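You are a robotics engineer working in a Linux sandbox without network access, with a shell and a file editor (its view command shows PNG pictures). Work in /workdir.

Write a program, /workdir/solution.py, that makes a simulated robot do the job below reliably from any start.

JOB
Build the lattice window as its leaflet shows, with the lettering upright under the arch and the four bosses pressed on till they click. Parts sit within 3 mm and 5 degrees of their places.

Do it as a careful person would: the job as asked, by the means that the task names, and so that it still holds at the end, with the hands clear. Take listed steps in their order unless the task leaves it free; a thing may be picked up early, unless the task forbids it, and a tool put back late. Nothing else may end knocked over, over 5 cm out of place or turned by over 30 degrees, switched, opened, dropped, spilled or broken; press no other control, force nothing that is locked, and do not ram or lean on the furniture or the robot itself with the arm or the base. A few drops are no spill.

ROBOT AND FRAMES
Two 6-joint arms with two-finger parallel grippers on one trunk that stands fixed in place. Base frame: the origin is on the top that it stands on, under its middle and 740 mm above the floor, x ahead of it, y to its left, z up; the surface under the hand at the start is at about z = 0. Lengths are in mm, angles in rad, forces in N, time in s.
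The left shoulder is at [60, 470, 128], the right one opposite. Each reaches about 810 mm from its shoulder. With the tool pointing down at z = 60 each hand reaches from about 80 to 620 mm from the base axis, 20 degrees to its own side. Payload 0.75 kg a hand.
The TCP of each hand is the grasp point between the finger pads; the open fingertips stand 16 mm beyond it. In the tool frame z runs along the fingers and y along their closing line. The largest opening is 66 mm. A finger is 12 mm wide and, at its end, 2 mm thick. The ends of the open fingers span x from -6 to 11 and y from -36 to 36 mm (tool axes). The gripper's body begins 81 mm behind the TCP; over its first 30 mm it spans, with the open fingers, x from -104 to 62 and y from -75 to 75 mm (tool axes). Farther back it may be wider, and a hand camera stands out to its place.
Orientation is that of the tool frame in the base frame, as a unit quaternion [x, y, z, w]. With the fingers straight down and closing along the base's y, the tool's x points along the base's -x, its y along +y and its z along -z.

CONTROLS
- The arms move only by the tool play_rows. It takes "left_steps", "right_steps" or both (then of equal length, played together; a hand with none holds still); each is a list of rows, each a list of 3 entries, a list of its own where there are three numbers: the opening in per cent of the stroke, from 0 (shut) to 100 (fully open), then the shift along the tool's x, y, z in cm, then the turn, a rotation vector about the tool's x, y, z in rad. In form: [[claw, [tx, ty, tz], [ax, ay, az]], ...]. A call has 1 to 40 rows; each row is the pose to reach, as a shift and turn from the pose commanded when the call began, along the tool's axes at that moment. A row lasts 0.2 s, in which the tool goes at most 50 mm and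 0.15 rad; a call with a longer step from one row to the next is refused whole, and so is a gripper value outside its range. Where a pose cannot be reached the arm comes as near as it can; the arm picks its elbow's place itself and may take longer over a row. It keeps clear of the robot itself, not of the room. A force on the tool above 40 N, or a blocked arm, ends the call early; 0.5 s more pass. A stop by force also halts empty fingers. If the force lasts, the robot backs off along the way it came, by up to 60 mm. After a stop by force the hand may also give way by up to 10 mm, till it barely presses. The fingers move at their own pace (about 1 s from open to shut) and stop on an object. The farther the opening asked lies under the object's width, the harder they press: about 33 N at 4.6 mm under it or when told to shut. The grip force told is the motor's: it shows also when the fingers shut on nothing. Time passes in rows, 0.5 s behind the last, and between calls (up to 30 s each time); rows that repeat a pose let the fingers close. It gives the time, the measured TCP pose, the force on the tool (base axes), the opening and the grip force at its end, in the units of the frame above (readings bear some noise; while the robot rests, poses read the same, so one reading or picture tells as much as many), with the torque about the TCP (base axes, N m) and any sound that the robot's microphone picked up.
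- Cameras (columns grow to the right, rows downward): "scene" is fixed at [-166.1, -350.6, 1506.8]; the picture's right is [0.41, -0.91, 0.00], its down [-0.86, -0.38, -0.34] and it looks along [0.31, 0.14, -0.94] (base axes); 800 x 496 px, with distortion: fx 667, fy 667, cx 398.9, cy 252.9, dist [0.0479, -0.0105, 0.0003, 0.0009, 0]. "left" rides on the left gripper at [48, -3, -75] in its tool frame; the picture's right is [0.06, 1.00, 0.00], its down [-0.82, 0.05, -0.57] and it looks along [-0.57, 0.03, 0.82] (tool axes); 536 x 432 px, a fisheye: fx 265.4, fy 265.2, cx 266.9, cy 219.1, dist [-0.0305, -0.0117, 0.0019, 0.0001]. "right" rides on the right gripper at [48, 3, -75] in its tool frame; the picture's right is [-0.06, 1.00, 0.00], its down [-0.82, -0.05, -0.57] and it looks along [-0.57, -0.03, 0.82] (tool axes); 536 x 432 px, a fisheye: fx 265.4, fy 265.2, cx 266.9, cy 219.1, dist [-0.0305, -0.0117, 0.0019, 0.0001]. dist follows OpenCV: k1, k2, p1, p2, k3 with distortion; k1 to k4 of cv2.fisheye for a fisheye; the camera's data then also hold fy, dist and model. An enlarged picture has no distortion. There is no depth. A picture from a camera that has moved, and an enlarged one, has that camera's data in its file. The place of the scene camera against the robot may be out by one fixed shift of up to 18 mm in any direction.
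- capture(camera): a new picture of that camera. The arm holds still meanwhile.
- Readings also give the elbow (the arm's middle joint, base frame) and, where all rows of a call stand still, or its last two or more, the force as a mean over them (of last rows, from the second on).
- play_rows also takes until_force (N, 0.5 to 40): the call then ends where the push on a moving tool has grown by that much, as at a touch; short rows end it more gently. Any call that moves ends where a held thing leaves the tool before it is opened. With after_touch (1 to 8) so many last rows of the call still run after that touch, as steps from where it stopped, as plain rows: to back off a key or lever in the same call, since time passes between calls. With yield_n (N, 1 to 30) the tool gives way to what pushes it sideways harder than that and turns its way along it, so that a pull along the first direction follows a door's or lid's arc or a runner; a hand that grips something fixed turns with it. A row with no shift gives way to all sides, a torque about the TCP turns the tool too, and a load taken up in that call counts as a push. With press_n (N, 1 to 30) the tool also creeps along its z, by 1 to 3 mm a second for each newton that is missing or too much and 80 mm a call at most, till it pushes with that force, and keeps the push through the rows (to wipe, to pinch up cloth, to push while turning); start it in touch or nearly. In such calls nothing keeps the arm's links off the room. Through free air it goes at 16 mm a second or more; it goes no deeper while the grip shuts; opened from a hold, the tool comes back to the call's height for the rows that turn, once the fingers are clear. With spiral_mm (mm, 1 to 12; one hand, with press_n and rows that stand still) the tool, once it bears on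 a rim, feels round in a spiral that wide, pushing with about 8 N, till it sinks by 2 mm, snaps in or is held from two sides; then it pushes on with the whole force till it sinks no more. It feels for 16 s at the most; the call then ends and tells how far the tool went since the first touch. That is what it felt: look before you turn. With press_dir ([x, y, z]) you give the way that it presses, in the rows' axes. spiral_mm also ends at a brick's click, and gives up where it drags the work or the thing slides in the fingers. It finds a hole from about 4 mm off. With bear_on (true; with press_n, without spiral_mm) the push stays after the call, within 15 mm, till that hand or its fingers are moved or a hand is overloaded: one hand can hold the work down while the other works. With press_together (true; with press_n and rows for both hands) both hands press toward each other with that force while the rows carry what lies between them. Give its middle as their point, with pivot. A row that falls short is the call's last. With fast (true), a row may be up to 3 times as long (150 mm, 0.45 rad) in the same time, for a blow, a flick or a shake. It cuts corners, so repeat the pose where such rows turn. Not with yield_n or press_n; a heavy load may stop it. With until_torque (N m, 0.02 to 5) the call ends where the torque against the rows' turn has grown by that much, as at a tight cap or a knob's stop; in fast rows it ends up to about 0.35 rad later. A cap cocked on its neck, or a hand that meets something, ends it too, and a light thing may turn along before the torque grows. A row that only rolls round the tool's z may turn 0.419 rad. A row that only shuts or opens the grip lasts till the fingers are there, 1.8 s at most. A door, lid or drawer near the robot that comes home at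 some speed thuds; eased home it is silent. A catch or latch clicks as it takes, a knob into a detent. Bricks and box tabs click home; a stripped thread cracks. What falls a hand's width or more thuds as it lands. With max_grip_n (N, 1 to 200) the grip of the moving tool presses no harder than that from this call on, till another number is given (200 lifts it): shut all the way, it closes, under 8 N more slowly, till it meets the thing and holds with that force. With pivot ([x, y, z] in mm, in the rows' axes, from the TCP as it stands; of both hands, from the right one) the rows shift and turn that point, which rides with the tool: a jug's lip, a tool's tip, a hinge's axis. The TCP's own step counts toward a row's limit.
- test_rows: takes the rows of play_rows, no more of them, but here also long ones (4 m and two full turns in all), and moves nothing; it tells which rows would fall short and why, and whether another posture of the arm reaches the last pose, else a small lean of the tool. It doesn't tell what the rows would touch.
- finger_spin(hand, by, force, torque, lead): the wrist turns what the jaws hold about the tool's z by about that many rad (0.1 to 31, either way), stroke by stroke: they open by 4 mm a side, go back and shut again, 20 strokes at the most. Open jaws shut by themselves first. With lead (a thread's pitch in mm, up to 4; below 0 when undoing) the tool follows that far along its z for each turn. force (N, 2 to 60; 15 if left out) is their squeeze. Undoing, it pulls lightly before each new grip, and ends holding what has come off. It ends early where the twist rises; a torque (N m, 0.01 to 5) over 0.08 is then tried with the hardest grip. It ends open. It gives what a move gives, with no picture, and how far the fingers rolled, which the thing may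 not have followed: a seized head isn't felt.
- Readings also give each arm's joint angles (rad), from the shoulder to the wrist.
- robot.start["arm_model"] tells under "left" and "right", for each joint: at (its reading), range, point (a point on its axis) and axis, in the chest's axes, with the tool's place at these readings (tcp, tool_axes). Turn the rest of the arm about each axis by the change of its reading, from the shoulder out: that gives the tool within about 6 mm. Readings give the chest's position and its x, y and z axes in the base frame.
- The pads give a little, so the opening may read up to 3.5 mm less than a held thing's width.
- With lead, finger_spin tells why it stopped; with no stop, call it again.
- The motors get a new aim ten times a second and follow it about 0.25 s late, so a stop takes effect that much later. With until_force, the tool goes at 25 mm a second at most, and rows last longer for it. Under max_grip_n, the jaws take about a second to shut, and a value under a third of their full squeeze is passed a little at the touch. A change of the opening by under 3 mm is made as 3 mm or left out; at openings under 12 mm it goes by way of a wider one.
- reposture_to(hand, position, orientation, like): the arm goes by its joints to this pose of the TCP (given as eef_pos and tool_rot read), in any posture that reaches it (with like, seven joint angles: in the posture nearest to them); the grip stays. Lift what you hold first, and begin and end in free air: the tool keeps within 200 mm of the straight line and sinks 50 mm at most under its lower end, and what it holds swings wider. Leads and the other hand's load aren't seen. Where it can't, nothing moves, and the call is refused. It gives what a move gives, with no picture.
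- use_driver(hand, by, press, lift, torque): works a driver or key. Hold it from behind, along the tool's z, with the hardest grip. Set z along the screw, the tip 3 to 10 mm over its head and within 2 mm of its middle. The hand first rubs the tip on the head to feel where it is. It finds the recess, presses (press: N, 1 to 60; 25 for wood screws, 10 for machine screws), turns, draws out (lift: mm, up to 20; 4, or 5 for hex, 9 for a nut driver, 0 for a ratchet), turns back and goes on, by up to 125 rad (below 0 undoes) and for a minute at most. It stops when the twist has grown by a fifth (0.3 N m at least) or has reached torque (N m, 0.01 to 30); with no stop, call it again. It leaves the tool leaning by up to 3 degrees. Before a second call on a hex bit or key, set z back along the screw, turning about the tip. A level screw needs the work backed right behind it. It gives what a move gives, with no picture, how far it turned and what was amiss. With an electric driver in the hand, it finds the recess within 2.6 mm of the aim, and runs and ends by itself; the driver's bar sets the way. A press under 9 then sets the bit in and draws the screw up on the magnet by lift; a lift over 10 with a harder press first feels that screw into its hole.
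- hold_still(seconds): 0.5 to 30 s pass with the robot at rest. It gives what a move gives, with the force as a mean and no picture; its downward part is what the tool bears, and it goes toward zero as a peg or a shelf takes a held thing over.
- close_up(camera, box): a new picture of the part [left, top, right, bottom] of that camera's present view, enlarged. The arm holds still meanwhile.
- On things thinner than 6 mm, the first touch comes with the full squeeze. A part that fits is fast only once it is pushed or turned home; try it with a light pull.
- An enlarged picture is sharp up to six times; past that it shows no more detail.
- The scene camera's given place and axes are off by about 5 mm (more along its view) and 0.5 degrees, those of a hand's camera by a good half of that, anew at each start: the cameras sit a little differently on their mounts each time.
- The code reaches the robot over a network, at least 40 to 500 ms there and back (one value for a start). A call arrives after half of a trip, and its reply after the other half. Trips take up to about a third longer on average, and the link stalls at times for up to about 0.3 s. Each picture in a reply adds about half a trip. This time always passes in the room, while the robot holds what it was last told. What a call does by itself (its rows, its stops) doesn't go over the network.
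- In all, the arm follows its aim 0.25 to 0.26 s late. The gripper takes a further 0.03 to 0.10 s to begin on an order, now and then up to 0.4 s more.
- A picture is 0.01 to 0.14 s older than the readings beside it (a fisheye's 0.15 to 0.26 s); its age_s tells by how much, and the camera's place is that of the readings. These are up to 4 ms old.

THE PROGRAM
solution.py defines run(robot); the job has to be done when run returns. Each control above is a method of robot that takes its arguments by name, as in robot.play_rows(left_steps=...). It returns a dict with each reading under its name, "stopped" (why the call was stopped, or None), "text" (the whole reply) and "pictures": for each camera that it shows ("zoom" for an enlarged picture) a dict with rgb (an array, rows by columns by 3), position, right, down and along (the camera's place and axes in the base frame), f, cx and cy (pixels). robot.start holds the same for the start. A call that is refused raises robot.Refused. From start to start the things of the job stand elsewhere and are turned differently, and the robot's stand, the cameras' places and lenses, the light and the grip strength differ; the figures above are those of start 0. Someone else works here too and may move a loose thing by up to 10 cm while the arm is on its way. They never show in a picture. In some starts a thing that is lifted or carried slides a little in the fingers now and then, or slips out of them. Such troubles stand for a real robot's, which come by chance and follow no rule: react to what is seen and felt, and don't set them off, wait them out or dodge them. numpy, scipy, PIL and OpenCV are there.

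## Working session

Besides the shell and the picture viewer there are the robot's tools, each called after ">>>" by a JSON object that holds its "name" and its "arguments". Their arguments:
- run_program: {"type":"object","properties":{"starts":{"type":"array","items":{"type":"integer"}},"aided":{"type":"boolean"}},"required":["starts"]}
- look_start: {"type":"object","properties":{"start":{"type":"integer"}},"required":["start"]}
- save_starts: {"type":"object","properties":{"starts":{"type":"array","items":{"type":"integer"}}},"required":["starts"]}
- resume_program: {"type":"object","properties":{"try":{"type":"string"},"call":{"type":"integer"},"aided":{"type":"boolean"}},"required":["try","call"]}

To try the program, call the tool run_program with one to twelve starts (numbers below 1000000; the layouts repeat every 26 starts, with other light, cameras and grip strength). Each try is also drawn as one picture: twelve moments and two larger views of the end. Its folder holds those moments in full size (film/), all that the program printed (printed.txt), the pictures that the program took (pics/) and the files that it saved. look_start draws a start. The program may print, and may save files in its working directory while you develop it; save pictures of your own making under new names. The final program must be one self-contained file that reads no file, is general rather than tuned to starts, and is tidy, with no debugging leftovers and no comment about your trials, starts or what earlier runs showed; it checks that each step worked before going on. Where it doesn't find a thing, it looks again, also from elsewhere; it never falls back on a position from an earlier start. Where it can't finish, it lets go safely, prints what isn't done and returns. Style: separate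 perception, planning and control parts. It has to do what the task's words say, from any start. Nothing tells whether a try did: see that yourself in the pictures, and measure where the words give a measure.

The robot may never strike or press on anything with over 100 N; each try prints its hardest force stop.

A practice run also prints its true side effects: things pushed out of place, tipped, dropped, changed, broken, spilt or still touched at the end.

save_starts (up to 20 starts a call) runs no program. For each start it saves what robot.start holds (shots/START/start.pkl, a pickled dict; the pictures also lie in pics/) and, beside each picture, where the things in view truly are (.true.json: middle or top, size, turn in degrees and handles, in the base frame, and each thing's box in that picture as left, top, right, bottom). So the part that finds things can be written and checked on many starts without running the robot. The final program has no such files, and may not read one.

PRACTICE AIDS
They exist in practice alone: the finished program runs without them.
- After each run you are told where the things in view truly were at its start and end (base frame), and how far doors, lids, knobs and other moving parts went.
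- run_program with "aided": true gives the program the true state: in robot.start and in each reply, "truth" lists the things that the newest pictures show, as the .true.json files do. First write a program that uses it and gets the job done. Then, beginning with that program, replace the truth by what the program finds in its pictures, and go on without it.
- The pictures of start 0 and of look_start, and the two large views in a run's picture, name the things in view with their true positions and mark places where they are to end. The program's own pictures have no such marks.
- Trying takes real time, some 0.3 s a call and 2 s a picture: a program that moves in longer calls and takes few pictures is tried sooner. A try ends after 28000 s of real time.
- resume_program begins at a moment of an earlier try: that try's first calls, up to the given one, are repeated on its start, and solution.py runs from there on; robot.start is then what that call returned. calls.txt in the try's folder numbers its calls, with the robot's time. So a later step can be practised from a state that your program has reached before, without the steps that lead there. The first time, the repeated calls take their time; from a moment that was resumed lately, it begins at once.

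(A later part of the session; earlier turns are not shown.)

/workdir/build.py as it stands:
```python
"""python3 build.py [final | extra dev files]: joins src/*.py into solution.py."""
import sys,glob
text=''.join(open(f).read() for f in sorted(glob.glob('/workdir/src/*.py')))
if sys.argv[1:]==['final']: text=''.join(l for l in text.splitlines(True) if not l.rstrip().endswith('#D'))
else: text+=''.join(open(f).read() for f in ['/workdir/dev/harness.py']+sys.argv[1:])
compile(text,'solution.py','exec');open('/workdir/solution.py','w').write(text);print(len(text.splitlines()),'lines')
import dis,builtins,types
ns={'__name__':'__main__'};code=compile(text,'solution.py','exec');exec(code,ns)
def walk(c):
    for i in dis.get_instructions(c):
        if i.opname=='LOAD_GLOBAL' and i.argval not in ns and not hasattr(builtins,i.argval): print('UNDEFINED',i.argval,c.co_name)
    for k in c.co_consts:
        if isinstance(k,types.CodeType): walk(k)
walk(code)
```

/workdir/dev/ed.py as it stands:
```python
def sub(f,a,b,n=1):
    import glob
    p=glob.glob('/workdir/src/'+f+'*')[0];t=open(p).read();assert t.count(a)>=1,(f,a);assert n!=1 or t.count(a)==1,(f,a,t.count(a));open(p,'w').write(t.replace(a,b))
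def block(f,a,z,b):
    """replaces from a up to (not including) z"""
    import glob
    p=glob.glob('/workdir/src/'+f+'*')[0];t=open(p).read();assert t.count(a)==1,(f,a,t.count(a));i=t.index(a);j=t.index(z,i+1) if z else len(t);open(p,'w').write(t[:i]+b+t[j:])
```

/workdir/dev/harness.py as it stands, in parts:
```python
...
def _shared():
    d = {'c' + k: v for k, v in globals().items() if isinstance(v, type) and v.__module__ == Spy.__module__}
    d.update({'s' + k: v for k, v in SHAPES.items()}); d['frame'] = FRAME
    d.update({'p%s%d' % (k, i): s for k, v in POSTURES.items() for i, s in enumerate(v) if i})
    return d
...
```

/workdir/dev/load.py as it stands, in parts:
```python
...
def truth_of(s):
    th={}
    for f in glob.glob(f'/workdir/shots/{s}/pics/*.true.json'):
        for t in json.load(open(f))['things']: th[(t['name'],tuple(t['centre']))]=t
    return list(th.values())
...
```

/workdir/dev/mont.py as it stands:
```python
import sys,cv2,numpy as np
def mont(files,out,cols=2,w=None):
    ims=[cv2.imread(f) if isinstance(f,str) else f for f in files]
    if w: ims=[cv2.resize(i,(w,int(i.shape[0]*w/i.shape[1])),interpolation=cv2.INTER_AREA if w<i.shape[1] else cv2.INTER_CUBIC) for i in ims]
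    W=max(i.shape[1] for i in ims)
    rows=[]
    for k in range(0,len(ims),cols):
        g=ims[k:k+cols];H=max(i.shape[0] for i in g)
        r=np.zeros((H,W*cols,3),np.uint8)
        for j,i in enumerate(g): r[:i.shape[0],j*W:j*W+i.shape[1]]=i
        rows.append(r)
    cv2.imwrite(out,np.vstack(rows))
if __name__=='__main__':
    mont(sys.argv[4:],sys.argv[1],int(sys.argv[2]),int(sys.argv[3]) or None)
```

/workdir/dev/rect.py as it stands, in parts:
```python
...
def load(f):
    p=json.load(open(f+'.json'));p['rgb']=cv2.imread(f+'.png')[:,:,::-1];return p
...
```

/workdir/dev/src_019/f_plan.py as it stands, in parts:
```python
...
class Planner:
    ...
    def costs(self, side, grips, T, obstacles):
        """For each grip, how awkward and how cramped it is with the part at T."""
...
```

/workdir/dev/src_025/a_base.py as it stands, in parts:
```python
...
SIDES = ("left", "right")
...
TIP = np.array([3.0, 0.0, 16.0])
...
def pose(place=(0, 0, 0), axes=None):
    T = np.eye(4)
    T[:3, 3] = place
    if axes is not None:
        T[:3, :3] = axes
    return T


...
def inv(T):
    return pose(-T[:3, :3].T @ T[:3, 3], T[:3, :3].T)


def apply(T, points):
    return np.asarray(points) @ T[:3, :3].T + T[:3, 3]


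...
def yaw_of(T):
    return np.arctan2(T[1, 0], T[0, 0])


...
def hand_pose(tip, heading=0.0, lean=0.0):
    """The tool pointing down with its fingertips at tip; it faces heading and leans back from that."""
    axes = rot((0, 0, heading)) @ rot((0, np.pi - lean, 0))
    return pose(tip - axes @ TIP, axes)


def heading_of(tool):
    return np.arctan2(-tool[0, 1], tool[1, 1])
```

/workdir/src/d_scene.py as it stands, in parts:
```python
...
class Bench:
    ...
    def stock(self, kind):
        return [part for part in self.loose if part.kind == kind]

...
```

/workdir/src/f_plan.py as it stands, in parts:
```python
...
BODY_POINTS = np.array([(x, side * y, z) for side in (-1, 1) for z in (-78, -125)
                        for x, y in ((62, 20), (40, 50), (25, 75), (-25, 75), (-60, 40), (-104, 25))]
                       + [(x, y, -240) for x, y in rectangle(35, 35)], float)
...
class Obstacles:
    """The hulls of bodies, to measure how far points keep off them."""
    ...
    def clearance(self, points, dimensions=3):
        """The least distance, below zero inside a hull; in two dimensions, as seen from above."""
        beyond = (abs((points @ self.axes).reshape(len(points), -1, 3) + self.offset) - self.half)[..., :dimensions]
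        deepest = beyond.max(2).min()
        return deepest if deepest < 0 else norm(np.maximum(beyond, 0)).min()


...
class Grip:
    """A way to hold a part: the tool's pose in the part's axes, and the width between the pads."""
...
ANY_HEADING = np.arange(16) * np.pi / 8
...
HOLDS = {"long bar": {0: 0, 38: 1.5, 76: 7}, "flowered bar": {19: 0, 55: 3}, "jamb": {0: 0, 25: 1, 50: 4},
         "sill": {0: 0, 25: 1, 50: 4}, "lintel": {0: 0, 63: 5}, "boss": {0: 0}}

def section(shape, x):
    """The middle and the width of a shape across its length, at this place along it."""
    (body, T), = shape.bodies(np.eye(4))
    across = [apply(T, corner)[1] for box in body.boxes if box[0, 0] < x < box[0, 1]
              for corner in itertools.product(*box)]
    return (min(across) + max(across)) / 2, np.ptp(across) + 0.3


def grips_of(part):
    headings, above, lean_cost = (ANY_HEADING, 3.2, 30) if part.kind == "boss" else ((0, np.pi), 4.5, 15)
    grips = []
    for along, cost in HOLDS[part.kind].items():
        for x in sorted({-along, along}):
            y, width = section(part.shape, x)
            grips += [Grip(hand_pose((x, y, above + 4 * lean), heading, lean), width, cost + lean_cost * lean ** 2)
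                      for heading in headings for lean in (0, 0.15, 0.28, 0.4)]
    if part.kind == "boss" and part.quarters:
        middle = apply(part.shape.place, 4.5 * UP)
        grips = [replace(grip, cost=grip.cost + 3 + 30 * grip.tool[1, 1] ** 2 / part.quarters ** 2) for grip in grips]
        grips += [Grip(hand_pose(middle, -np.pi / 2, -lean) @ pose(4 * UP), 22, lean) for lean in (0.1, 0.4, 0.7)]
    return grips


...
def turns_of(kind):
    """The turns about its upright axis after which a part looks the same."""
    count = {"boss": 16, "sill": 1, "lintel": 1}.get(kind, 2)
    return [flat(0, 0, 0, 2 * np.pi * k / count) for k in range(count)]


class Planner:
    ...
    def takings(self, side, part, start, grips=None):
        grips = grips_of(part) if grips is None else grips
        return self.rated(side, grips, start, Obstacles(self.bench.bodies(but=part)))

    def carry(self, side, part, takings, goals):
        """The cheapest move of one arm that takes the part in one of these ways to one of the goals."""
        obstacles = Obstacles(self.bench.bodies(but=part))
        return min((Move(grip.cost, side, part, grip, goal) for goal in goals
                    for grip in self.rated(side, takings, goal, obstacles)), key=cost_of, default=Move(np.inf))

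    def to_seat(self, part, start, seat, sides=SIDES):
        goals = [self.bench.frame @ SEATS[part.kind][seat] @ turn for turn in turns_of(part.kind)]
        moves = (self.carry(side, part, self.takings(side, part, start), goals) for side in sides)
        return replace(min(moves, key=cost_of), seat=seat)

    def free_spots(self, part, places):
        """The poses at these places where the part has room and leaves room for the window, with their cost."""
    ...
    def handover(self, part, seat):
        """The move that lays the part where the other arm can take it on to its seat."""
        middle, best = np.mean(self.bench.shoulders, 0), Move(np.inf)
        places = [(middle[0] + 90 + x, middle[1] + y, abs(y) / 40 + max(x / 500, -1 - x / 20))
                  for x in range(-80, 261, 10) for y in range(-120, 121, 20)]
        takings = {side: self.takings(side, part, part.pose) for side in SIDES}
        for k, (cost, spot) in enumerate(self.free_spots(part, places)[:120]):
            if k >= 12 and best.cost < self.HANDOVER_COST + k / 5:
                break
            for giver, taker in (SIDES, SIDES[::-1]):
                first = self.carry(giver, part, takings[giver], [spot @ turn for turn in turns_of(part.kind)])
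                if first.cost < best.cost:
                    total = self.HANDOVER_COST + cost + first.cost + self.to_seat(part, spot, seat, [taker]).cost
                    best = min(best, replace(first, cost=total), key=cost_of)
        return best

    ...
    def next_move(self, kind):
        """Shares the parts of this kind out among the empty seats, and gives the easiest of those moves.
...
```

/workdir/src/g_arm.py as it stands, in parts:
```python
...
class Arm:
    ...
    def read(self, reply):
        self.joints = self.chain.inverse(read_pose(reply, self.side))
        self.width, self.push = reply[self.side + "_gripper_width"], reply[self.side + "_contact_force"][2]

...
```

```bash
cd /workdir && sed -n 60,94p src/d_scene.py; cd dev; cat > t7.py <<'EOF'
exec(open("/workdir/dev/load.py").read())
d=_shared(); d['robot']=None
class U(pickle.Unpickler):
    def persistent_load(s,k): return d[k]
b,_=U(open('ck/405_195_83_309_-463_225.pkl','rb')).load()
m=b.planner.next_move('boss');print(m.cost,m.seat,m.side,np.arccos(-m.grip.tool[2,2]))
sh,T=b.bench.leaflet;print(T[:2,3],yaw_of(T),sh.hull.reshape(-1,6))
for g in b.planner.takings('right',m.part,m.part.pose)[:5]:
    tool=m.part.pose@g.tool
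    c=[Obstacles([b.bench.leaflet]).clearance(p[None]) for p in apply(tool,BODY_POINTS)]
    print(round(g.cost,1),heading_of(tool).round(2),np.arccos(-g.tool[2,2]).round(2),np.min(c).round(1),BODY_POINTS[np.argmin(c)],apply(inv(T)@tool,BODY_POINTS[np.argmin(c)]))
print(apply(inv(T),m.part.pose[:3,3]))
print([t for t in truth_of(15) if 'leaf' in t['name']])
EOF
python3 t7.py; python3 - <<'EOF'
import glob,json
print(sorted(glob.glob('/workdir/runs/025_start41/film/*')))
EOF
```

```text
    def table_outline(self, near, earlier):
        """The outline of the stretch of wood round this point, together with what was seen of it earlier."""
        wood = ndimage.binary_opening(self.seen & (abs(self.red) < 0.08) & (abs(self.yellow) < 0.1), iterations=3)
        cells = max(self.plan.blobs(wood, 2e4) or [self.plan.points[self.seen]],
                    key=lambda blob: (norm(blob - near) < 300).sum())
        return Outline(np.vstack([cells, earlier.corners]) if earlier else cells)

    def leaflet(self, outline):
        """The leaflet as a body that leans back from the foot of the largest pale patch on the table; or None."""
        pale = ndimage.binary_closing((self.red + self.yellow < -0.25) & (self.light > -0.1), iterations=4)
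        for blob in self.plan.blobs(pale & (outline.depth(self.plan.points) > 20), 8e3):
            foot, length = longest_run(blob[np.unique(blob[:, 1], return_index=True)[1]], 10, gap=200)
            if length > 200:
                steps = [(0.45 * z - 10, 190, -length / 2 - 5, length / 2 + 5, z, z + 25) for z in range(0, 275, 25)]
                return Shape(steps, PAPER), flat(*foot[:2, 3], 0, yaw_of(foot) - np.pi / 2)
        return None

    def patches(self, colour, outline):
        """The patches on the table that have the colour of a part. A flower or a hidden stretch doesn't split them."""
        gold = goldenness(self.tones)
        if colour == RED:
            mask = ndimage.binary_opening(ndimage.binary_closing(self.red > 0.35, iterations=4), iterations=3)
        elif colour == BRASS:
            mask = ndimage.gaussian_filter(np.maximum(gold, 0), 2) > 0.2
        else:
            # The sheen on top of a bar takes from its colour what it adds to its lightness.
            gold = ndimage.gaussian_filter(np.clip(gold + 0.15 * np.clip(self.light, 0, 0.2), -0.01, 0.09), 0.8)
            mask = (gold - ndimage.grey_opening(np.minimum(gold, 0.025), 15) > 0.038) & (gold > 0.033)
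            mask = ndimage.binary_opening(mask & (ndimage.gaussian_filter(self.red, 3) < 0.3), np.ones((3, 3)))
        mask &= outline.depth(self.plan.points) > 0
        bridges = ndimage.binary_dilation(mask, iterations=8, mask=ndimage.binary_dilation(~self.seen, iterations=2))
        if colour == PINE:
            bridges |= ndimage.binary_dilation(mask, iterations=5)
        return self.plan.blobs(mask, Survey.LEAST_AREA[colour], bridges=bridges)

63.048443591279835 3 right 0.2800000000000002
[544.02   3.42] 0.03490658503988664 [[ -10.    190.   -217.08  217.08    0.     25.  ]
 [   1.25  190.   -217.08  217.08   25.     50.  ]
 [  12.5   190.   -217.08  217.08   50.     75.  ]
 [  23.75  190.   -217.08  217.08   75.    100.  ]
 [  35.    190.   -217.08  217.08  100.    125.  ]
 [  46.25  190.   -217.08  217.08  125.    150.  ]
 [  57.5   190.   -217.08  217.08  150.    175.  ]
 [  68.75  190.   -217.08  217.08  175.    200.  ]
 [  80.    190.   -217.08  217.08  200.    225.  ]
 [  91.25  190.   -217.08  217.08  225.    250.  ]
 [ 102.5   190.   -217.08  217.08  250.    275.  ]]
62.8 1.24 0.28 -5.6 [-104.  -25. -125.] [ 108.98 -185.94  169.4 ]
86.4 1.24 0.4 -8.0 [-104.  -25.  -78.] [ 108.29 -187.73  133.05]
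87.6 1.63 0.4 -8.0 [-104.  -25.  -78.] [  86.09 -174.07  133.05]
97.4 0.85 0.4 -9.1 [-60.  40. -78.] [  48.5  -193.66  115.91]
144.7 1.24 0.15 -12.3 [-104.  -25.  -78.] [ 118.91 -159.89  112.73]
[  62.86 -236.7     0.  ]
[]
['/workdir/runs/025_start41/film/00_0s.png', '/workdir/runs/025_start41/film/01_52s.png', '/workdir/runs/025_start41/film/02_100s.png', '/workdir/runs/025_start41/film/03_203s.png', '/workdir/runs/025_start41/film/04_315s.png', '/workdir/runs/025_start41/film/05_437s.png', '/workdir/runs/025_start41/film/06_678s.png', '/workdir/runs/025_start41/film/07_881s.png', '/workdir/runs/025_start41/film/08_1088s.png', '/workdir/runs/025_start41/film/09_1339s.png', '/workdir/runs/025_start41/film/10_1566s.png', '/workdir/runs/025_start41/film/11_1839s.png']
```

```bash
cd /workdir/dev && python3 - <<'EOF'
import cv2
from mont import mont
ims=[cv2.imread(f'/workdir/runs/025_start41/film/{n}') for n in ('03_203s.png','07_881s.png','09_1339s.png','10_1566s.png')]
print(ims[0].shape);mont(ims,'a.jpg',2,900)
EOF
```

```text
(400, 640, 3)
```

View /workdir/dev/a.jpg

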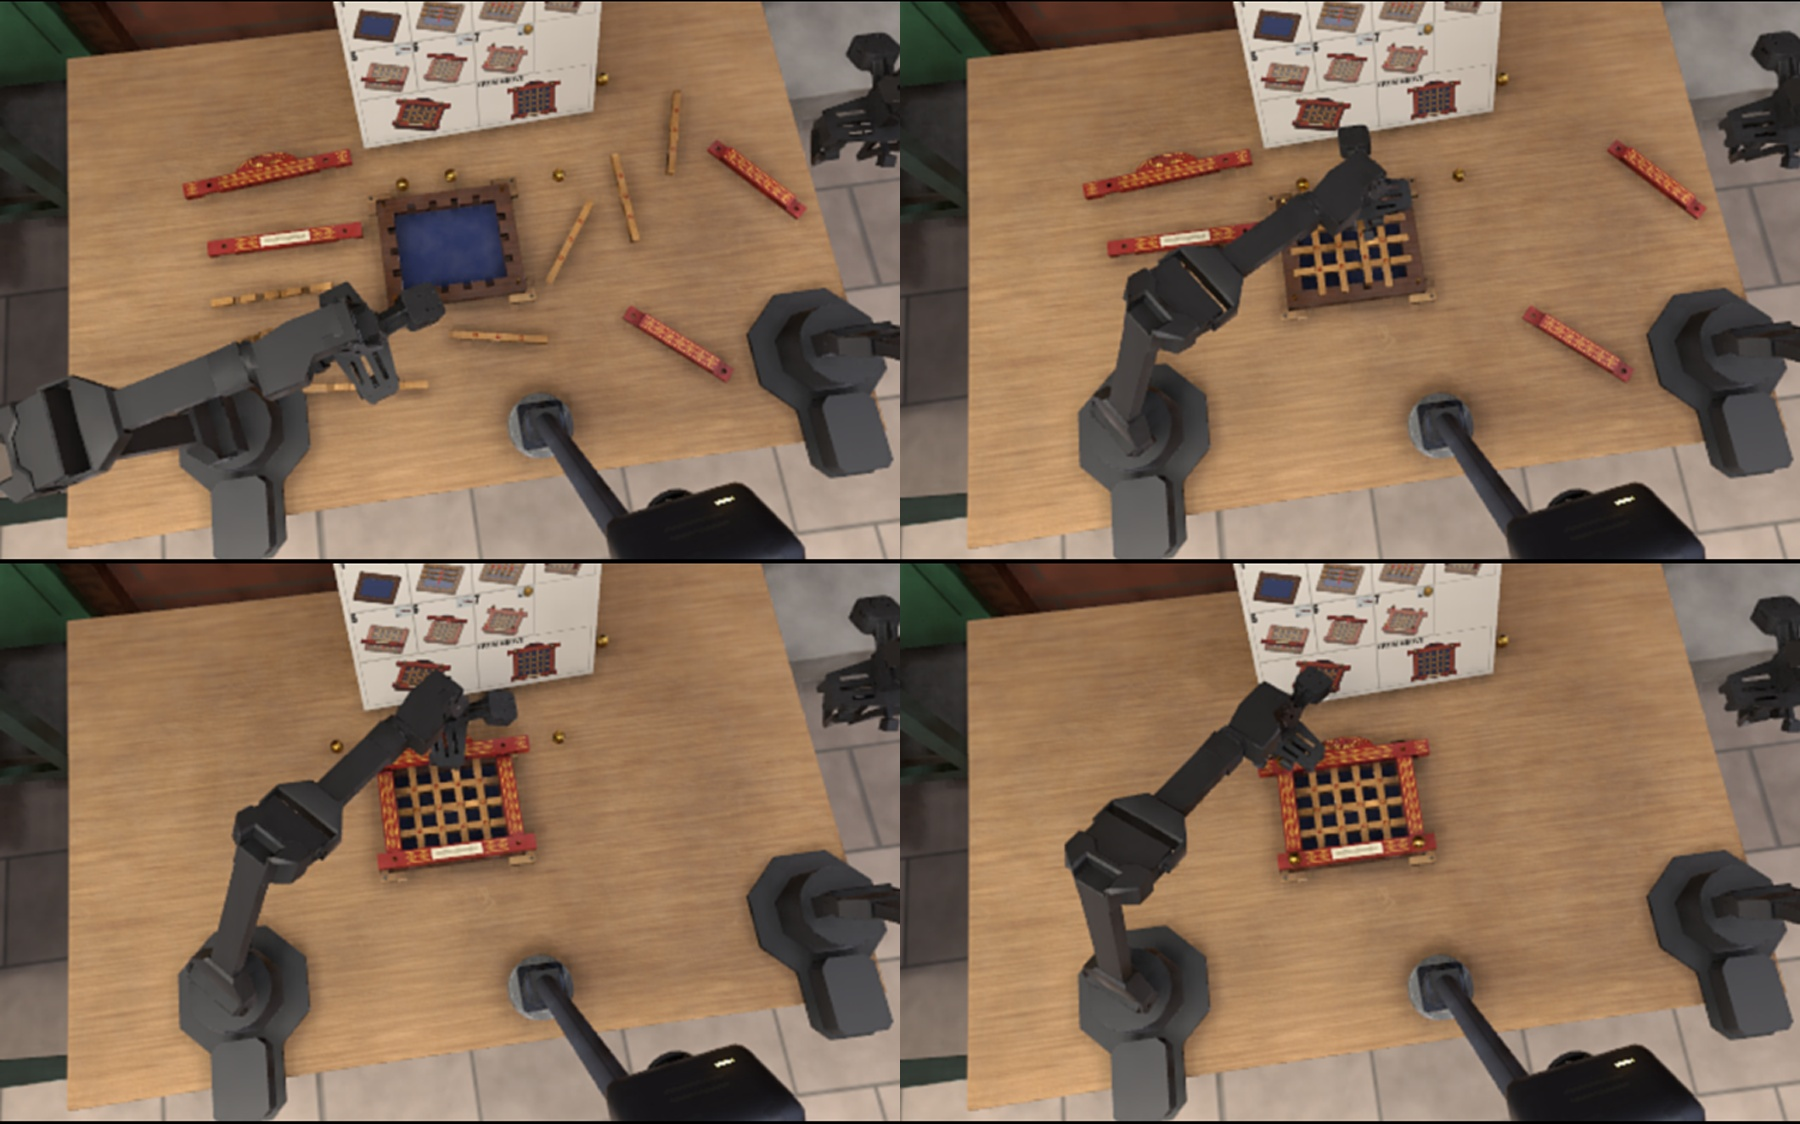

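```bash
cd /workdir && cat > dev/p1.py <<'EOF'
exec(open('/workdir/dev/ed.py').read())
block('f_','def grips_of(part)','    if part.kind == "boss" and part.quarters','''def grips_of(part):
    headings, above, weight = (ANY_HEADING, 3.2, 1.7) if part.kind == "boss" else ((0, np.pi), 4.5, 1)
    grips = []
    for along, cost in HOLDS[part.kind].items():
        for x in sorted({-along, along}):
            y, width = section(part.shape, x)
            grips += [Grip(hand_pose((x, y, above + 4 * abs(lean)), heading, lean), width, cost + weight * LEANS[lean])
                      for heading in headings for lean in LEANS]
''')
sub('f_','''

def section(shape, x)''','''# How far the hand may lean back in a grip, and what that costs.
LEANS = {0: 0, 0.15: 0.35, 0.28: 1.2, 0.4: 2.4, 0.55: 7, -0.2: 3, -0.4: 4.5, -0.55: 6}


def section(shape, x)''')
sub('f_','''            for giver, taker in (SIDES, SIDES[::-1]):
                first = self.carry(giver, part, takings[giver], [spot @ turn for turn in turns_of(part.kind)])
                if first.cost < best.cost:
                    total = self.HANDOVER_COST + cost + first.cost + self.to_seat(part, spot, seat, [taker]).cost
                    best = min(best, replace(first, cost=total), key=cost_of)
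''','''            goals = [spot @ turn for turn in turns_of(part.kind)]
            first = min((self.carry(side, part, takings[side], goals) for side in SIDES), key=cost_of)
            so_far = self.HANDOVER_COST + cost + first.cost
            if so_far < best.cost:
                best = min(best, replace(first, cost=so_far + self.to_seat(part, spot, seat).cost), key=cost_of)
''')
sub('f_','"""The move that lays the part where the other arm can take it on to its seat."""','"""The move that lays the part between the arms, from where one of them can take it on to its seat."""')
EOF
python3 dev/p1.py; cd dev; time python3 t7.py | grep -v "^ \[\|^\[\[" ; cat t6.py
```

```text
11.96158691370009 3 right 0.5499999999999997
[544.02   3.42] 0.03490658503988664 [[ -10.    190.   -217.08  217.08    0.     25.  ]
11.1 -1.51 0.55 17.9 [ 62.  20. -78.] [  82.81 -234.97  116.38]
12.7 -1.9 0.55 11.4 [ 62. -20. -78.] [  44.58 -228.48  116.38]
21.3 -2.29 0.55 5.0 [ 62. -20. -78.] [  49.12 -222.12  116.38]
30.3 -1.51 0.4 1.3 [ 62.  20. -78.] [  82.35 -218.41  114.36]
56.7 -1.9 0.4 -4.1 [ 62. -20. -78.] [  50.49 -213.    114.36]
[  62.86 -236.7     0.  ]
[]
from load import *
for s in map(int,sys.argv[1:]):
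    b=Builder(Fake(s));aid(b);t=time.time();out=[];B=b.bench
    if B.frame is None:B.frame=flat(320,-100,0,-np.pi/2)
    B.outline=Outline(B.frame[:3,3]+[(32+x,y,0) for x,y in rectangle(415,660)])
    for kind,seats in B.empty.items():
        while seats:
            m=b.planner.next_move(kind) if B.stock(kind) else None
            if m is None: out.append(kind+' NONE');break
            out.append(f"{m.part.kind[:2]}{m.side[0].upper()}{'>' if m.seat is None else ''}{m.cost:.0f}"+(f"(o{abs(apply(m.grip.tool,TIP)[0]):.0f},l{np.arccos(-m.grip.tool[2,2]):.2f})" if m.grip.cost>1.5 else ''))
            if m.seat is None:m.part.pose=m.goal
            else:B.loose.remove(m.part);seats.remove(m.seat);B.assembly.members.append((m.part.shape,inv(B.frame)@m.goal))
            if len(out)>30:break
    print(s,len(out),f'{time.time()-t:.0f}s',' '.join(out),flush=True)
real	0m38.633s
user	0m38.750s
sys	0m0.068s
```

```bash
cd /workdir && cat > dev/p1.py <<'EOF'
exec(open('/workdir/dev/ed.py').read())
sub('f_','''# How far the hand may lean back in a grip, and what that costs.
LEANS = {0: 0, 0.15: 0.35, 0.28: 1.2, 0.4: 2.4, 0.55: 7, -0.2: 3, -0.4: 4.5, -0.55: 6}
''','''# How far the hand may lean back to seat a part, or just to fetch it out of a corner, and what that costs.
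SEATING_LEANS = {0: 0, 0.15: 0.35, 0.28: 1.2, 0.4: 2.4}
LEANS = {**SEATING_LEANS, 0.55: 4.5, -0.2: 2.5, -0.4: 3.5, -0.55: 4.5}
''')
sub('f_','def grips_of(part):','def grips_of(part, leans=LEANS):')
sub('f_','''cost + weight * LEANS[lean])
                      for heading in headings for lean in LEANS]''','''cost + weight * leans[lean])
                      for heading in headings for lean in leans]''')
sub('f_','''        moves = (self.carry(side, part, self.takings(side, part, start), goals) for side in sides)
''','''        grips = grips_of(part, SEATING_LEANS)
        moves = (self.carry(side, part, self.takings(side, part, start, grips), goals) for side in SIDES)
''')
sub('f_','def to_seat(self, part, start, seat, sides=SIDES):','def to_seat(self, part, start, seat):')
sub('f_','''        for k, (cost, spot) in enumerate(self.free_spots(part, places)[:120]):
            if k >= 12 and best.cost < self.HANDOVER_COST + k / 5:
                break
''','''        least = self.HANDOVER_COST + min((grip.cost for side in SIDES for grip in takings[side]), default=np.inf)
        for k, (cost, spot) in enumerate(self.free_spots(part, places)[:120]):
            if k >= 12 and best.cost <= least + k / 5:
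                break
''')
EOF
python3 dev/p1.py; cd dev; time python3 t7.py | head -1; cat > t8.py <<'EOF'
"""plans whole jobs from the stock of real runs"""
exec(open("/workdir/dev/load.py").read())
sh=_shared();sh['robot']=None
class U(pickle.Unpickler):
    def persistent_load(s,k): return sh[k]
fs=[]
for f in sorted(glob.glob('/workdir/dev/ck/*.pkl'),key=os.path.getmtime)[::-1]:
    try: b,n=U(open(f,'rb')).load()
    except Exception: continue
    if len(b.bench.loose)==15 and n<90 and getattr(b.bench,'leaflet',None) and len(fs)<int(sys.argv[1]): fs.append(b)
for b in fs[int(sys.argv[2])::2]:
    t=time.time();out=[];B=b.bench
    for kind,seats in B.empty.items():
        while seats:
            m=b.planner.next_move(kind) if B.stock(kind) else None
            if m is None: out.append(kind+' NONE');break
            out.append(f"{m.part.kind[:2]}{m.side[0].upper()}{'>' if m.seat is None else ''}{m.cost:.0f}"+(f"(o{abs(apply(m.grip.tool,TIP)[0]):.0f},l{-np.arcsin(m.grip.tool[2,0]):.2f})" if m.grip.cost>3 else ''))
            if m.seat is None:m.part.pose=m.goal
            else:B.loose.remove(m.part);seats.remove(m.seat);B.assembly.members.append((m.part.shape,inv(B.frame)@m.goal))
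            if len(out)>30:break
    print(len(out),f'{time.time()-t:.0f}s',' '.join(o for o in out if len(o)>4),flush=True)
EOF
python3 t8.py 16 0 & python3 t8.py 16 1; wait
```

```text
14.863577218854777 None right 0.5499999999999997
19 24s jaR>5 boR>0 boR>5 boR>5
16 10s jaR>5
18 38s flR>5 flR>5 jaR>7 boL6(o0,l0.40)
16 8s jaR>6 boL4(o0,l0.28)
16 12s jaR>5
16 16s jaR>5
16 11s jaR>5
17 13s liL>5 boR>0
16 28s jaR>5 boR5(o0,l0.40)
16 13s liL>5
16 15s flR4(o19,l0.00) liL>5
19 27s flL4(o55,l0.15) flR>5 jaR>5 boL>0 boR>15(o0,l-0.55)
16 16s jaR>5
20 38s flL4(o55,l0.15) flR>5 flR>5 jaR>6 siL5(o25,l0.00) boR>8 boR>5
16 16s jaR>5
18 27s loL4(o0,l0.00) flL4(o55,l0.15) flR>5 jaR>6 boR>11(o0,l-0.40)
real	0m9.568s
user	0m9.601s
sys	0m0.081s
```

```bash
cd /workdir && python3 build.py && cp -r src dev/src_027
```

```text
2238 lines
```

>>> {"name": "run_program", "arguments": {"starts": [38,41,45,46,47,48,49,51]}}

```text
start 38: the program ran to its end; ended at 2007 s after 1065 calls; force stops 3, the hardest at 40 N; side effects: none; picture: runs/027_start38/film.png
truly, at the start (base frame, mm): long lattice bar middle [226.0, 206.0, 8.0], turned 96.0 degrees; long lattice bar middle [283.0, 171.0, 8.0], turned -90.0 degrees; long lattice bar middle [106.0, 64.0, 8.0], turned -103.0 degrees; flowered lattice bar middle [237.0, -273.0, 8.0], turned -162.0 degrees; flowered lattice bar middle [177.0, -49.0, 8.0], turned 92.0 degrees; flowered lattice bar middle [216.0, -380.0, 8.0], turned 171.0 degrees; flowered lattice bar middle [282.0, -430.0, 8.0], turned -4.0 degrees; window jamb middle [300.0, -476.0, 8.0], turned -3.0 degrees; window jamb middle [244.0, -617.0, 8.0], turned -25.0 degrees; window sill middle [355.0, 258.0, 8.0], turned 104.0 degrees;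 arched lintel middle [443.0, 233.0, 8.0], turned -89.0 degrees; corner boss middle [440.0, -331.0, 8.0], turned -99.0 degrees; corner boss middle [457.0, -138.0, 8.0], turned 63.0 degrees; corner boss middle [469.0, -78.0, 8.0], turned -1.0 degrees; corner boss middle [499.0, -436.0, 8.0], turned 78.0 degrees; window frame middle [320.0, -100.0, 24.0], turned -90.0 degrees
truly, at the end (base frame, mm): long lattice bar middle [320.0, -100.0, 14.0], turned 90.0 degrees; long lattice bar middle [282.0, -99.0, 14.0], turned -90.0 degrees; long lattice bar middle [358.0, -99.0, 14.0], turned -90.0 degrees; flowered lattice bar middle [320.0, -42.0, 14.0], turned 180.0 degrees; flowered lattice bar middle [319.0, -119.0, 14.0], turned 0.0 degrees; flowered lattice bar middle [320.0, -80.0, 14.0], turned 180.0 degrees; flowered lattice bar middle [319.0, -156.0, 14.0], turned 0.0 degrees; window jamb middle [320.0, 3.0, 30.0], turned 0.0 degrees; window jamb middle [319.0, -203.0, 30.0], turned 0.0 degrees; window sill middle [236.0, -99.0, 30.0], turned -90.0 degrees; arched lintel middle [416.0, -100.0, 30.0], turned -90.0 degrees; corner boss middle [404.0, -203.0, 47.0], turned -112.0 degrees; corner boss middle [237.0, 4.0, 47.0], turned 0.0 degrees; corner boss middle [236.0, -202.0, 47.0], turned -89.0 degrees; corner boss middle [405.0, 3.0, 47.0], turned 134.0 degrees; window frame middle [320.0, -100.0, 24.0], turned -90.0 degrees
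Trying again, since the long bar slipped out of the fingers.
Trying again, since the long bar is not where it was.
Trying again, since the flowered bar slipped out of the fingers.
The window is built.

start 41: the program ran to its end; ended at 1903 s after 866 calls; force stops 0; side effects: none; picture: runs/027_start41/film.png
truly, at the start (base frame, mm): long lattice bar middle [219.0, 385.0, 8.0], turned -77.0 degrees; long lattice bar middle [276.0, 409.0, 8.0], turned -89.0 degrees; long lattice bar middle [101.0, 269.0, 8.0], turned 84.0 degrees; flowered lattice bar middle [152.0, 42.0, 8.0], turned 79.0 degrees; flowered lattice bar middle [302.0, -107.0, 8.0], turned 144.0 degrees; flowered lattice bar middle [479.0, -326.0, 8.0], turned -16.0 degrees; flowered lattice bar middle [367.0, -215.0, 8.0], turned 2.0 degrees; window jamb middle [103.0, -251.0, 8.0], turned -131.0 degrees; window jamb middle [371.0, -451.0, 8.0], turned -141.0 degrees; window sill middle [371.0, 379.0, 8.0], turned -90.0 degrees; arched lintel middle [508.0, 400.0, 8.0], turned -84.0 degrees; corner boss middle [448.0, 167.0, 8.0], turned 168.0 degrees; corner boss middle [453.0, 80.0, 8.0], turned 124.0 degrees; corner boss middle [602.0, -221.0, 8.0], turned -172.0 degrees; corner boss middle [427.0, -110.0, 8.0], turned -160.0 degrees; window frame middle [320.0, 100.0, 24.0], turned -90.0 degrees
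truly, at the end (base frame, mm): long lattice bar middle [320.0, 100.0, 14.0], turned -90.0 degrees; long lattice bar middle [358.0, 100.0, 14.0], turned -90.0 degrees; long lattice bar middle [282.0, 100.0, 14.0], turned 90.0 degrees; flowered lattice bar middle [320.0, 119.0, 14.0], turned -179.0 degrees; flowered lattice bar middle [319.0, 157.0, 14.0], turned -179.0 degrees; flowered lattice bar middle [320.0, 43.0, 14.0], turned -180.0 degrees; flowered lattice bar middle [319.0, 81.0, 14.0], turned -179.0 degrees; window jamb middle [318.0, 202.0, 30.0], turned 0.0 degrees; window jamb middle [320.0, -3.0, 30.0], turned -180.0 degrees; window sill middle [235.0, 99.0, 30.0], turned -89.0 degrees; arched lintel middle [415.0, 100.0, 30.0], turned -89.0 degrees; corner boss middle [235.0, 202.0, 47.0], turned -157.0 degrees; corner boss middle [403.0, 204.0, 47.0], turned 158.0 degrees; corner boss middle [405.0, -2.0, 47.0], turned -174.0 degrees; corner boss middle [237.0, -4.0, 47.0], turned -134.0 degrees; window frame middle [320.0, 100.0, 24.0], turned -89.0 degrees
Trying again, since the long bar is not where it was.
The window is built.

start 45: the program ran to its end; ended at 841 s after 392 calls; force stops 0; side effects: none; picture: runs/027_start45/film.png
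truly, at the start (base frame, mm): long lattice bar middle [139.0, 19.0, 8.0], turned -61.0 degrees; long lattice bar middle [155.0, 245.0, 8.0], turned 122.0 degrees; long lattice bar middle [467.0, 142.0, 8.0], turned 74.0 degrees; flowered lattice bar middle [383.0, -208.0, 8.0], turned -1.0 degrees; flowered lattice bar middle [203.0, -182.0, 8.0], turned -27.0 degrees; flowered lattice bar middle [461.0, -421.0, 8.0], turned -86.0 degrees; flowered lattice bar middle [404.0, -299.0, 8.0], turned -168.0 degrees; window jamb middle [253.0, -371.0, 8.0], turned 178.0 degrees; window jamb middle [290.0, -441.0, 8.0], turned -178.0 degrees; window sill middle [336.0, 335.0, 8.0], turned -83.0 degrees; arched lintel middle [527.0, 395.0, 8.0], turned -120.0 degrees; corner boss middle [447.0, -120.0, 8.0], turned -87.0 degrees; corner boss middle [611.0, -292.0, 8.0], turned 145.0 degrees; corner boss middle [502.0, -179.0, 8.0], turned 60.0 degrees; window frame middle [320.0, 0.0, 24.0], turned -90.0 degrees; window leaflet middle [633.0, -46.0, 133.0], turned -89.0 degrees
truly, at the end (base frame, mm): long lattice bar middle [320.0, 1.0, 14.0], turned -90.0 degrees; long lattice bar middle [281.0, 2.0, 14.0], turned 90.0 degrees; long lattice bar middle [358.0, 1.0, 14.0], turned -90.0 degrees; flowered lattice bar middle [320.0, 21.0, 14.0], turned 0.0 degrees; flowered lattice bar middle [203.0, -182.0, 8.0], turned -27.0 degrees; flowered lattice bar middle [320.0, -56.0, 14.0], turned -180.0 degrees; flowered lattice bar middle [404.0, -299.0, 8.0], turned -168.0 degrees; window jamb middle [253.0, -371.0, 8.0], turned 178.0 degrees; window jamb middle [290.0, -441.0, 8.0], turned -178.0 degrees; window sill middle [336.0, 335.0, 8.0], turned -83.0 degrees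; arched lintel middle [527.0, 395.0, 8.0], turned -120.0 degrees; corner boss middle [511.0, -445.0, 8.0], turned 82.0 degrees; corner boss middle [447.0, -120.0, 8.0], turned -87.0 degrees; corner boss middle [611.0, -292.0, 8.0], turned 145.0 degrees; corner boss middle [502.0, -179.0, 8.0], turned 60.0 degrees
The window is not finished: too many tries with a flowered bar failed; not in place: 2 x flowered bar, 2 x jamb, 1 x sill, 1 x lintel, 4 x boss.

start 46: the program ran to its end; ended at 1412 s after 826 calls; force stops 0; side effects: none; picture: runs/027_start46/film.png
truly, at the start (base frame, mm): long lattice bar middle [158.0, 83.0, 8.0], turned -97.0 degrees; long lattice bar middle [248.0, 328.0, 8.0], turned -91.0 degrees; long lattice bar middle [55.0, 247.0, 8.0], turned 110.0 degrees; flowered lattice bar middle [372.0, -494.0, 8.0], turned -116.0 degrees; flowered lattice bar middle [222.0, -251.0, 8.0], turned 1.0 degrees; flowered lattice bar middle [279.0, -290.0, 8.0], turned 175.0 degrees; flowered lattice bar middle [80.0, -106.0, 8.0], turned -149.0 degrees; window jamb middle [326.0, -387.0, 8.0], turned 0.0 degrees; window jamb middle [552.0, -449.0, 8.0], turned 58.0 degrees; window sill middle [364.0, 339.0, 8.0], turned 80.0 degrees; arched lintel middle [465.0, 312.0, 8.0], turned -92.0 degrees; corner boss middle [460.0, 12.0, 8.0], turned -64.0 degrees; corner boss middle [259.0, -169.0, 8.0], turned -76.0 degrees; corner boss middle [467.0, -170.0, 8.0], turned -25.0 degrees; corner boss middle [284.0, -498.0, 8.0], turned -105.0 degrees; window frame middle [320.0, 0.0, 24.0], turned -90.0 degrees
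truly, at the end (base frame, mm): long lattice bar middle [358.0, 1.0, 14.0], turned -90.0 degrees; long lattice bar middle [282.0, 0.0, 14.0], turned -89.0 degrees; long lattice bar middle [320.0, 0.0, 14.0], turned 90.0 degrees; flowered lattice bar middle [320.0, -18.0, 14.0], turned -180.0 degrees; flowered lattice bar middle [320.0, -57.0, 14.0], turned 1.0 degrees; flowered lattice bar middle [319.0, 20.0, 14.0], turned -179.0 degrees; flowered lattice bar middle [320.0, 57.0, 14.0], turned -180.0 degrees; window jamb middle [320.0, -103.0, 30.0], turned 0.0 degrees; window jamb middle [319.0, 103.0, 30.0], turned -180.0 degrees; window sill middle [236.0, -1.0, 30.0], turned -90.0 degrees; arched lintel middle [415.0, 1.0, 30.0], turned -90.0 degrees; corner boss middle [404.0, 104.0, 47.0], turned -69.0 degrees; corner boss middle [405.0, -102.0, 47.0], turned -94.0 degrees; corner boss middle [236.0, 103.0, 47.0], turned 1.0 degrees; corner boss middle [237.0, -103.0, 47.0], turned -35.0 degrees
Trying again, since the flowered bar slipped out of the fingers.
Trying again, since the jamb slipped out of the fingers.
The window is built.

start 47: the program ran to its end; ended at 1761 s after 973 calls; force stops 0; side effects: none; picture: runs/027_start47/film.png
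truly, at the start (base frame, mm): long lattice bar middle [114.0, 143.0, 8.0], turned -86.0 degrees; long lattice bar middle [215.0, 166.0, 8.0], turned -86.0 degrees; long lattice bar middle [159.0, 249.0, 8.0], turned 95.0 degrees; flowered lattice bar middle [181.0, -314.0, 8.0], turned 53.0 degrees; flowered lattice bar middle [540.0, -457.0, 8.0], turned 95.0 degrees; flowered lattice bar middle [417.0, -321.0, 8.0], turned 12.0 degrees; flowered lattice bar middle [323.0, -449.0, 8.0], turned -1.0 degrees; window jamb middle [372.0, -493.0, 8.0], turned 0.0 degrees; window jamb middle [261.0, -631.0, 8.0], turned 88.0 degrees; window sill middle [350.0, 179.0, 8.0], turned 96.0 degrees; arched lintel middle [452.0, 257.0, 8.0], turned -86.0 degrees; corner boss middle [271.0, -323.0, 8.0], turned -166.0 degrees; corner boss middle [393.0, -256.0, 8.0], turned -7.0 degrees; corner boss middle [414.0, -604.0, 8.0], turned 86.0 degrees; corner boss middle [459.0, -542.0, 8.0], turned 155.0 degrees; window frame middle [320.0, -100.0, 24.0], turned -90.0 degrees
truly, at the end (base frame, mm): long lattice bar middle [359.0, -100.0, 14.0], turned -90.0 degrees; long lattice bar middle [283.0, -100.0, 14.0], turned -90.0 degrees; long lattice bar middle [321.0, -100.0, 14.0], turned -90.0 degrees; flowered lattice bar middle [321.0, -157.0, 14.0], turned 0.0 degrees; flowered lattice bar middle [321.0, -43.0, 14.0], turned -180.0 degrees; flowered lattice bar middle [321.0, -80.0, 14.0], turned 0.0 degrees; flowered lattice bar middle [320.0, -119.0, 14.0], turned 0.0 degrees; window jamb middle [322.0, -203.0, 30.0], turned 0.0 degrees; window jamb middle [322.0, 3.0, 30.0], turned -180.0 degrees; window sill middle [237.0, -100.0, 30.0], turned -90.0 degrees;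 arched lintel middle [418.0, -100.0, 30.0], turned -90.0 degrees; corner boss middle [405.0, 3.0, 47.0], turned -158.0 degrees; corner boss middle [237.0, -203.0, 47.0], turned -4.0 degrees; corner boss middle [405.0, -203.0, 47.0], turned 158.0 degrees; corner boss middle [237.0, 3.0, 47.0], turned -135.0 degrees; window frame middle [321.0, -100.0, 24.0], turned -90.0 degrees
Trying again, since the long bar does not go in.
Trying again, since the long bar slipped out of the fingers.
Trying again, since the long bar slipped out of the fingers.
The window is built.

start 48: the program ran to its end; ended at 1460 s after 853 calls; force stops 2, the hardest at 40 N; side effects: none; picture: runs/027_start48/film.png
truly, at the start (base frame, mm): long lattice bar middle [201.0, 383.0, 8.0], turned -93.0 degrees; long lattice bar middle [270.0, 337.0, 8.0], turned -98.0 degrees; long lattice bar middle [351.0, 432.0, 8.0], turned 87.0 degrees; flowered lattice bar middle [272.0, -43.0, 8.0], turned 3.0 degrees; flowered lattice bar middle [342.0, -219.0, 8.0], turned -178.0 degrees; flowered lattice bar middle [354.0, -156.0, 8.0], turned 178.0 degrees; flowered lattice bar middle [533.0, -190.0, 8.0], turned -110.0 degrees; window jamb middle [278.0, -283.0, 8.0], turned 1.0 degrees; window jamb middle [270.0, -346.0, 8.0], turned 6.0 degrees; window sill middle [79.0, 177.0, 8.0], turned -53.0 degrees; arched lintel middle [431.0, 446.0, 8.0], turned -91.0 degrees; corner boss middle [353.0, -102.0, 8.0], turned -83.0 degrees; corner boss middle [467.0, -119.0, 8.0], turned 29.0 degrees; corner boss middle [220.0, -89.0, 8.0], turned -123.0 degrees; corner boss middle [281.0, -468.0, 8.0], turned 27.0 degrees; window frame middle [320.0, 100.0, 24.0],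 turned -90.0 degrees
truly, at the end (base frame, mm): long lattice bar middle [358.0, 100.0, 14.0], turned -90.0 degrees; long lattice bar middle [283.0, 100.0, 14.0], turned -90.0 degrees; long lattice bar middle [321.0, 100.0, 14.0], turned 90.0 degrees; flowered lattice bar middle [320.0, 157.0, 14.0], turned 0.0 degrees; flowered lattice bar middle [321.0, 42.0, 14.0], turned 0.0 degrees; flowered lattice bar middle [321.0, 80.0, 14.0], turned 0.0 degrees; flowered lattice bar middle [321.0, 118.0, 14.0], turned 0.0 degrees; window jamb middle [320.0, 203.0, 30.0], turned 180.0 degrees; window jamb middle [320.0, -3.0, 30.0], turned 0.0 degrees; window sill middle [237.0, 100.0, 30.0], turned -90.0 degrees; arched lintel middle [416.0, 100.0, 30.0], turned -90.0 degrees; corner boss middle [404.0, 203.0, 47.0], turned -68.0 degrees; corner boss middle [405.0, -3.0, 47.0], turned -4.0 degrees; corner boss middle [236.0, 202.0, 47.0], turned -115.0 degrees; corner boss middle [237.0, -4.0, 47.0], turned 90.0 degrees; window frame middle [320.0, 100.0, 24.0], turned -90.0 degrees
Trying again, since the long bar is not where it was.
Trying again, since the fingers do not get down beside the boss.
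The window is built.

start 49: the program ran to its end; ended at 805 s after 355 calls; force stops 0; side effects: none; picture: runs/027_start49/film.png
truly, at the start (base frame, mm): long lattice bar middle [242.0, 374.0, 8.0], turned -109.0 degrees; long lattice bar middle [93.0, 141.0, 8.0], turned 47.0 degrees; long lattice bar middle [330.0, 295.0, 8.0], turned -93.0 degrees; flowered lattice bar middle [199.0, -166.0, 8.0], turned 162.0 degrees; flowered lattice bar middle [421.0, -220.0, 8.0], turned 4.0 degrees; flowered lattice bar middle [526.0, -389.0, 8.0], turned -151.0 degrees; flowered lattice bar middle [143.0, -287.0, 8.0], turned 156.0 degrees; window jamb middle [320.0, -412.0, 8.0], turned -15.0 degrees; window jamb middle [299.0, -562.0, 8.0], turned -18.0 degrees; window sill middle [376.0, 315.0, 8.0], turned -93.0 degrees; arched lintel middle [494.0, 312.0, 8.0], turned -67.0 degrees; corner boss middle [425.0, -168.0, 8.0], turned 172.0 degrees; corner boss middle [501.0, 38.0, 8.0], turned 8.0 degrees; corner boss middle [405.0, -279.0, 8.0], turned -136.0 degrees; corner boss middle [367.0, -346.0, 8.0], turned -97.0 degrees; window frame middle [320.0, 0.0, 24.0], turned -90.0 degrees
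truly, at the end (base frame, mm): long lattice bar middle [321.0, 0.0, 14.0], turned -90.0 degrees; long lattice bar middle [359.0, 0.0, 14.0], turned 90.0 degrees; long lattice bar middle [283.0, 0.0, 14.0], turned -90.0 degrees; flowered lattice bar middle [322.0, -19.0, 14.0], turned 180.0 degrees; flowered lattice bar middle [321.0, 19.0, 14.0], turned 0.0 degrees; flowered lattice bar middle [526.0, -389.0, 8.0], turned -151.0 degrees; flowered lattice bar middle [143.0, -287.0, 8.0], turned 156.0 degrees; window jamb middle [320.0, -412.0, 8.0], turned -15.0 degrees; window jamb middle [299.0, -562.0, 8.0], turned -18.0 degrees; window sill middle [376.0, 315.0, 8.0], turned -93.0 degrees; arched lintel middle [494.0, 312.0, 8.0], turned -67.0 degrees; corner boss middle [425.0, -168.0, 8.0], turned 172.0 degrees; corner boss middle [501.0, 38.0, 8.0], turned 8.0 degrees; corner boss middle [405.0, -279.0, 8.0], turned -136.0 degrees; corner boss middle [367.0, -346.0, 8.0], turned -97.0 degrees
The window is not finished: too many tries with a flowered bar failed; not in place: 2 x flowered bar, 2 x jamb, 1 x sill, 1 x lintel, 4 x boss.

start 51: the program ran to its end; ended at 1130 s after 678 calls; force stops 0; side effects: none; picture: runs/027_start51/film.png
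truly, at the start (base frame, mm): long lattice bar middle [57.0, 125.0, 8.0], turned -153.0 degrees; long lattice bar middle [226.0, 326.0, 8.0], turned 73.0 degrees; long lattice bar middle [307.0, 336.0, 8.0], turned -92.0 degrees; flowered lattice bar middle [283.0, -156.0, 8.0], turned -175.0 degrees; flowered lattice bar middle [262.0, -474.0, 8.0], turned 138.0 degrees; flowered lattice bar middle [274.0, -275.0, 8.0], turned 178.0 degrees; flowered lattice bar middle [270.0, -220.0, 8.0], turned 5.0 degrees; window jamb middle [277.0, -321.0, 8.0], turned -2.0 degrees; window jamb middle [292.0, -379.0, 8.0], turned -4.0 degrees; window sill middle [402.0, 399.0, 8.0], turned -106.0 degrees; arched lintel middle [528.0, 377.0, 8.0], turned -99.0 degrees; corner boss middle [445.0, -38.0, 8.0], turned -85.0 degrees; corner boss middle [537.0, -262.0, 8.0], turned 166.0 degrees; corner boss middle [478.0, 57.0, 8.0], turned 57.0 degrees; corner boss middle [398.0, -211.0, 8.0], turned 37.0 degrees; window frame middle [320.0, 50.0, 24.0], turned -90.0 degrees
truly, at the end (base frame, mm): long lattice bar middle [320.0, 49.0, 14.0], turned -90.0 degrees; long lattice bar middle [358.0, 50.0, 14.0], turned -90.0 degrees; long lattice bar middle [282.0, 49.0, 14.0], turned -90.0 degrees; flowered lattice bar middle [320.0, 68.0, 14.0], turned -180.0 degrees; flowered lattice bar middle [127.0, -1.0, 8.0], turned -90.0 degrees; flowered lattice bar middle [321.0, 31.0, 14.0], turned 0.0 degrees; flowered lattice bar middle [321.0, -7.0, 14.0], turned 0.0 degrees; window jamb middle [277.0, -321.0, 8.0], turned -2.0 degrees; window jamb middle [292.0, -379.0, 8.0], turned -4.0 degrees; window sill middle [402.0, 399.0, 8.0], turned -106.0 degrees; arched lintel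 middle [528.0, 377.0, 8.0], turned -99.0 degrees; corner boss middle [445.0, -38.0, 8.0], turned -85.0 degrees; corner boss middle [537.0, -262.0, 8.0], turned 166.0 degrees; corner boss middle [478.0, 57.0, 8.0], turned 57.0 degrees; corner boss middle [398.0, -211.0, 8.0], turned 37.0 degrees
Trying again, since the long bar does not go in.
The window is not finished: too many tries with a flowered bar failed; not in place: 1 x flowered bar, 2 x jamb, 1 x sill, 1 x lintel, 4 x boss.
```

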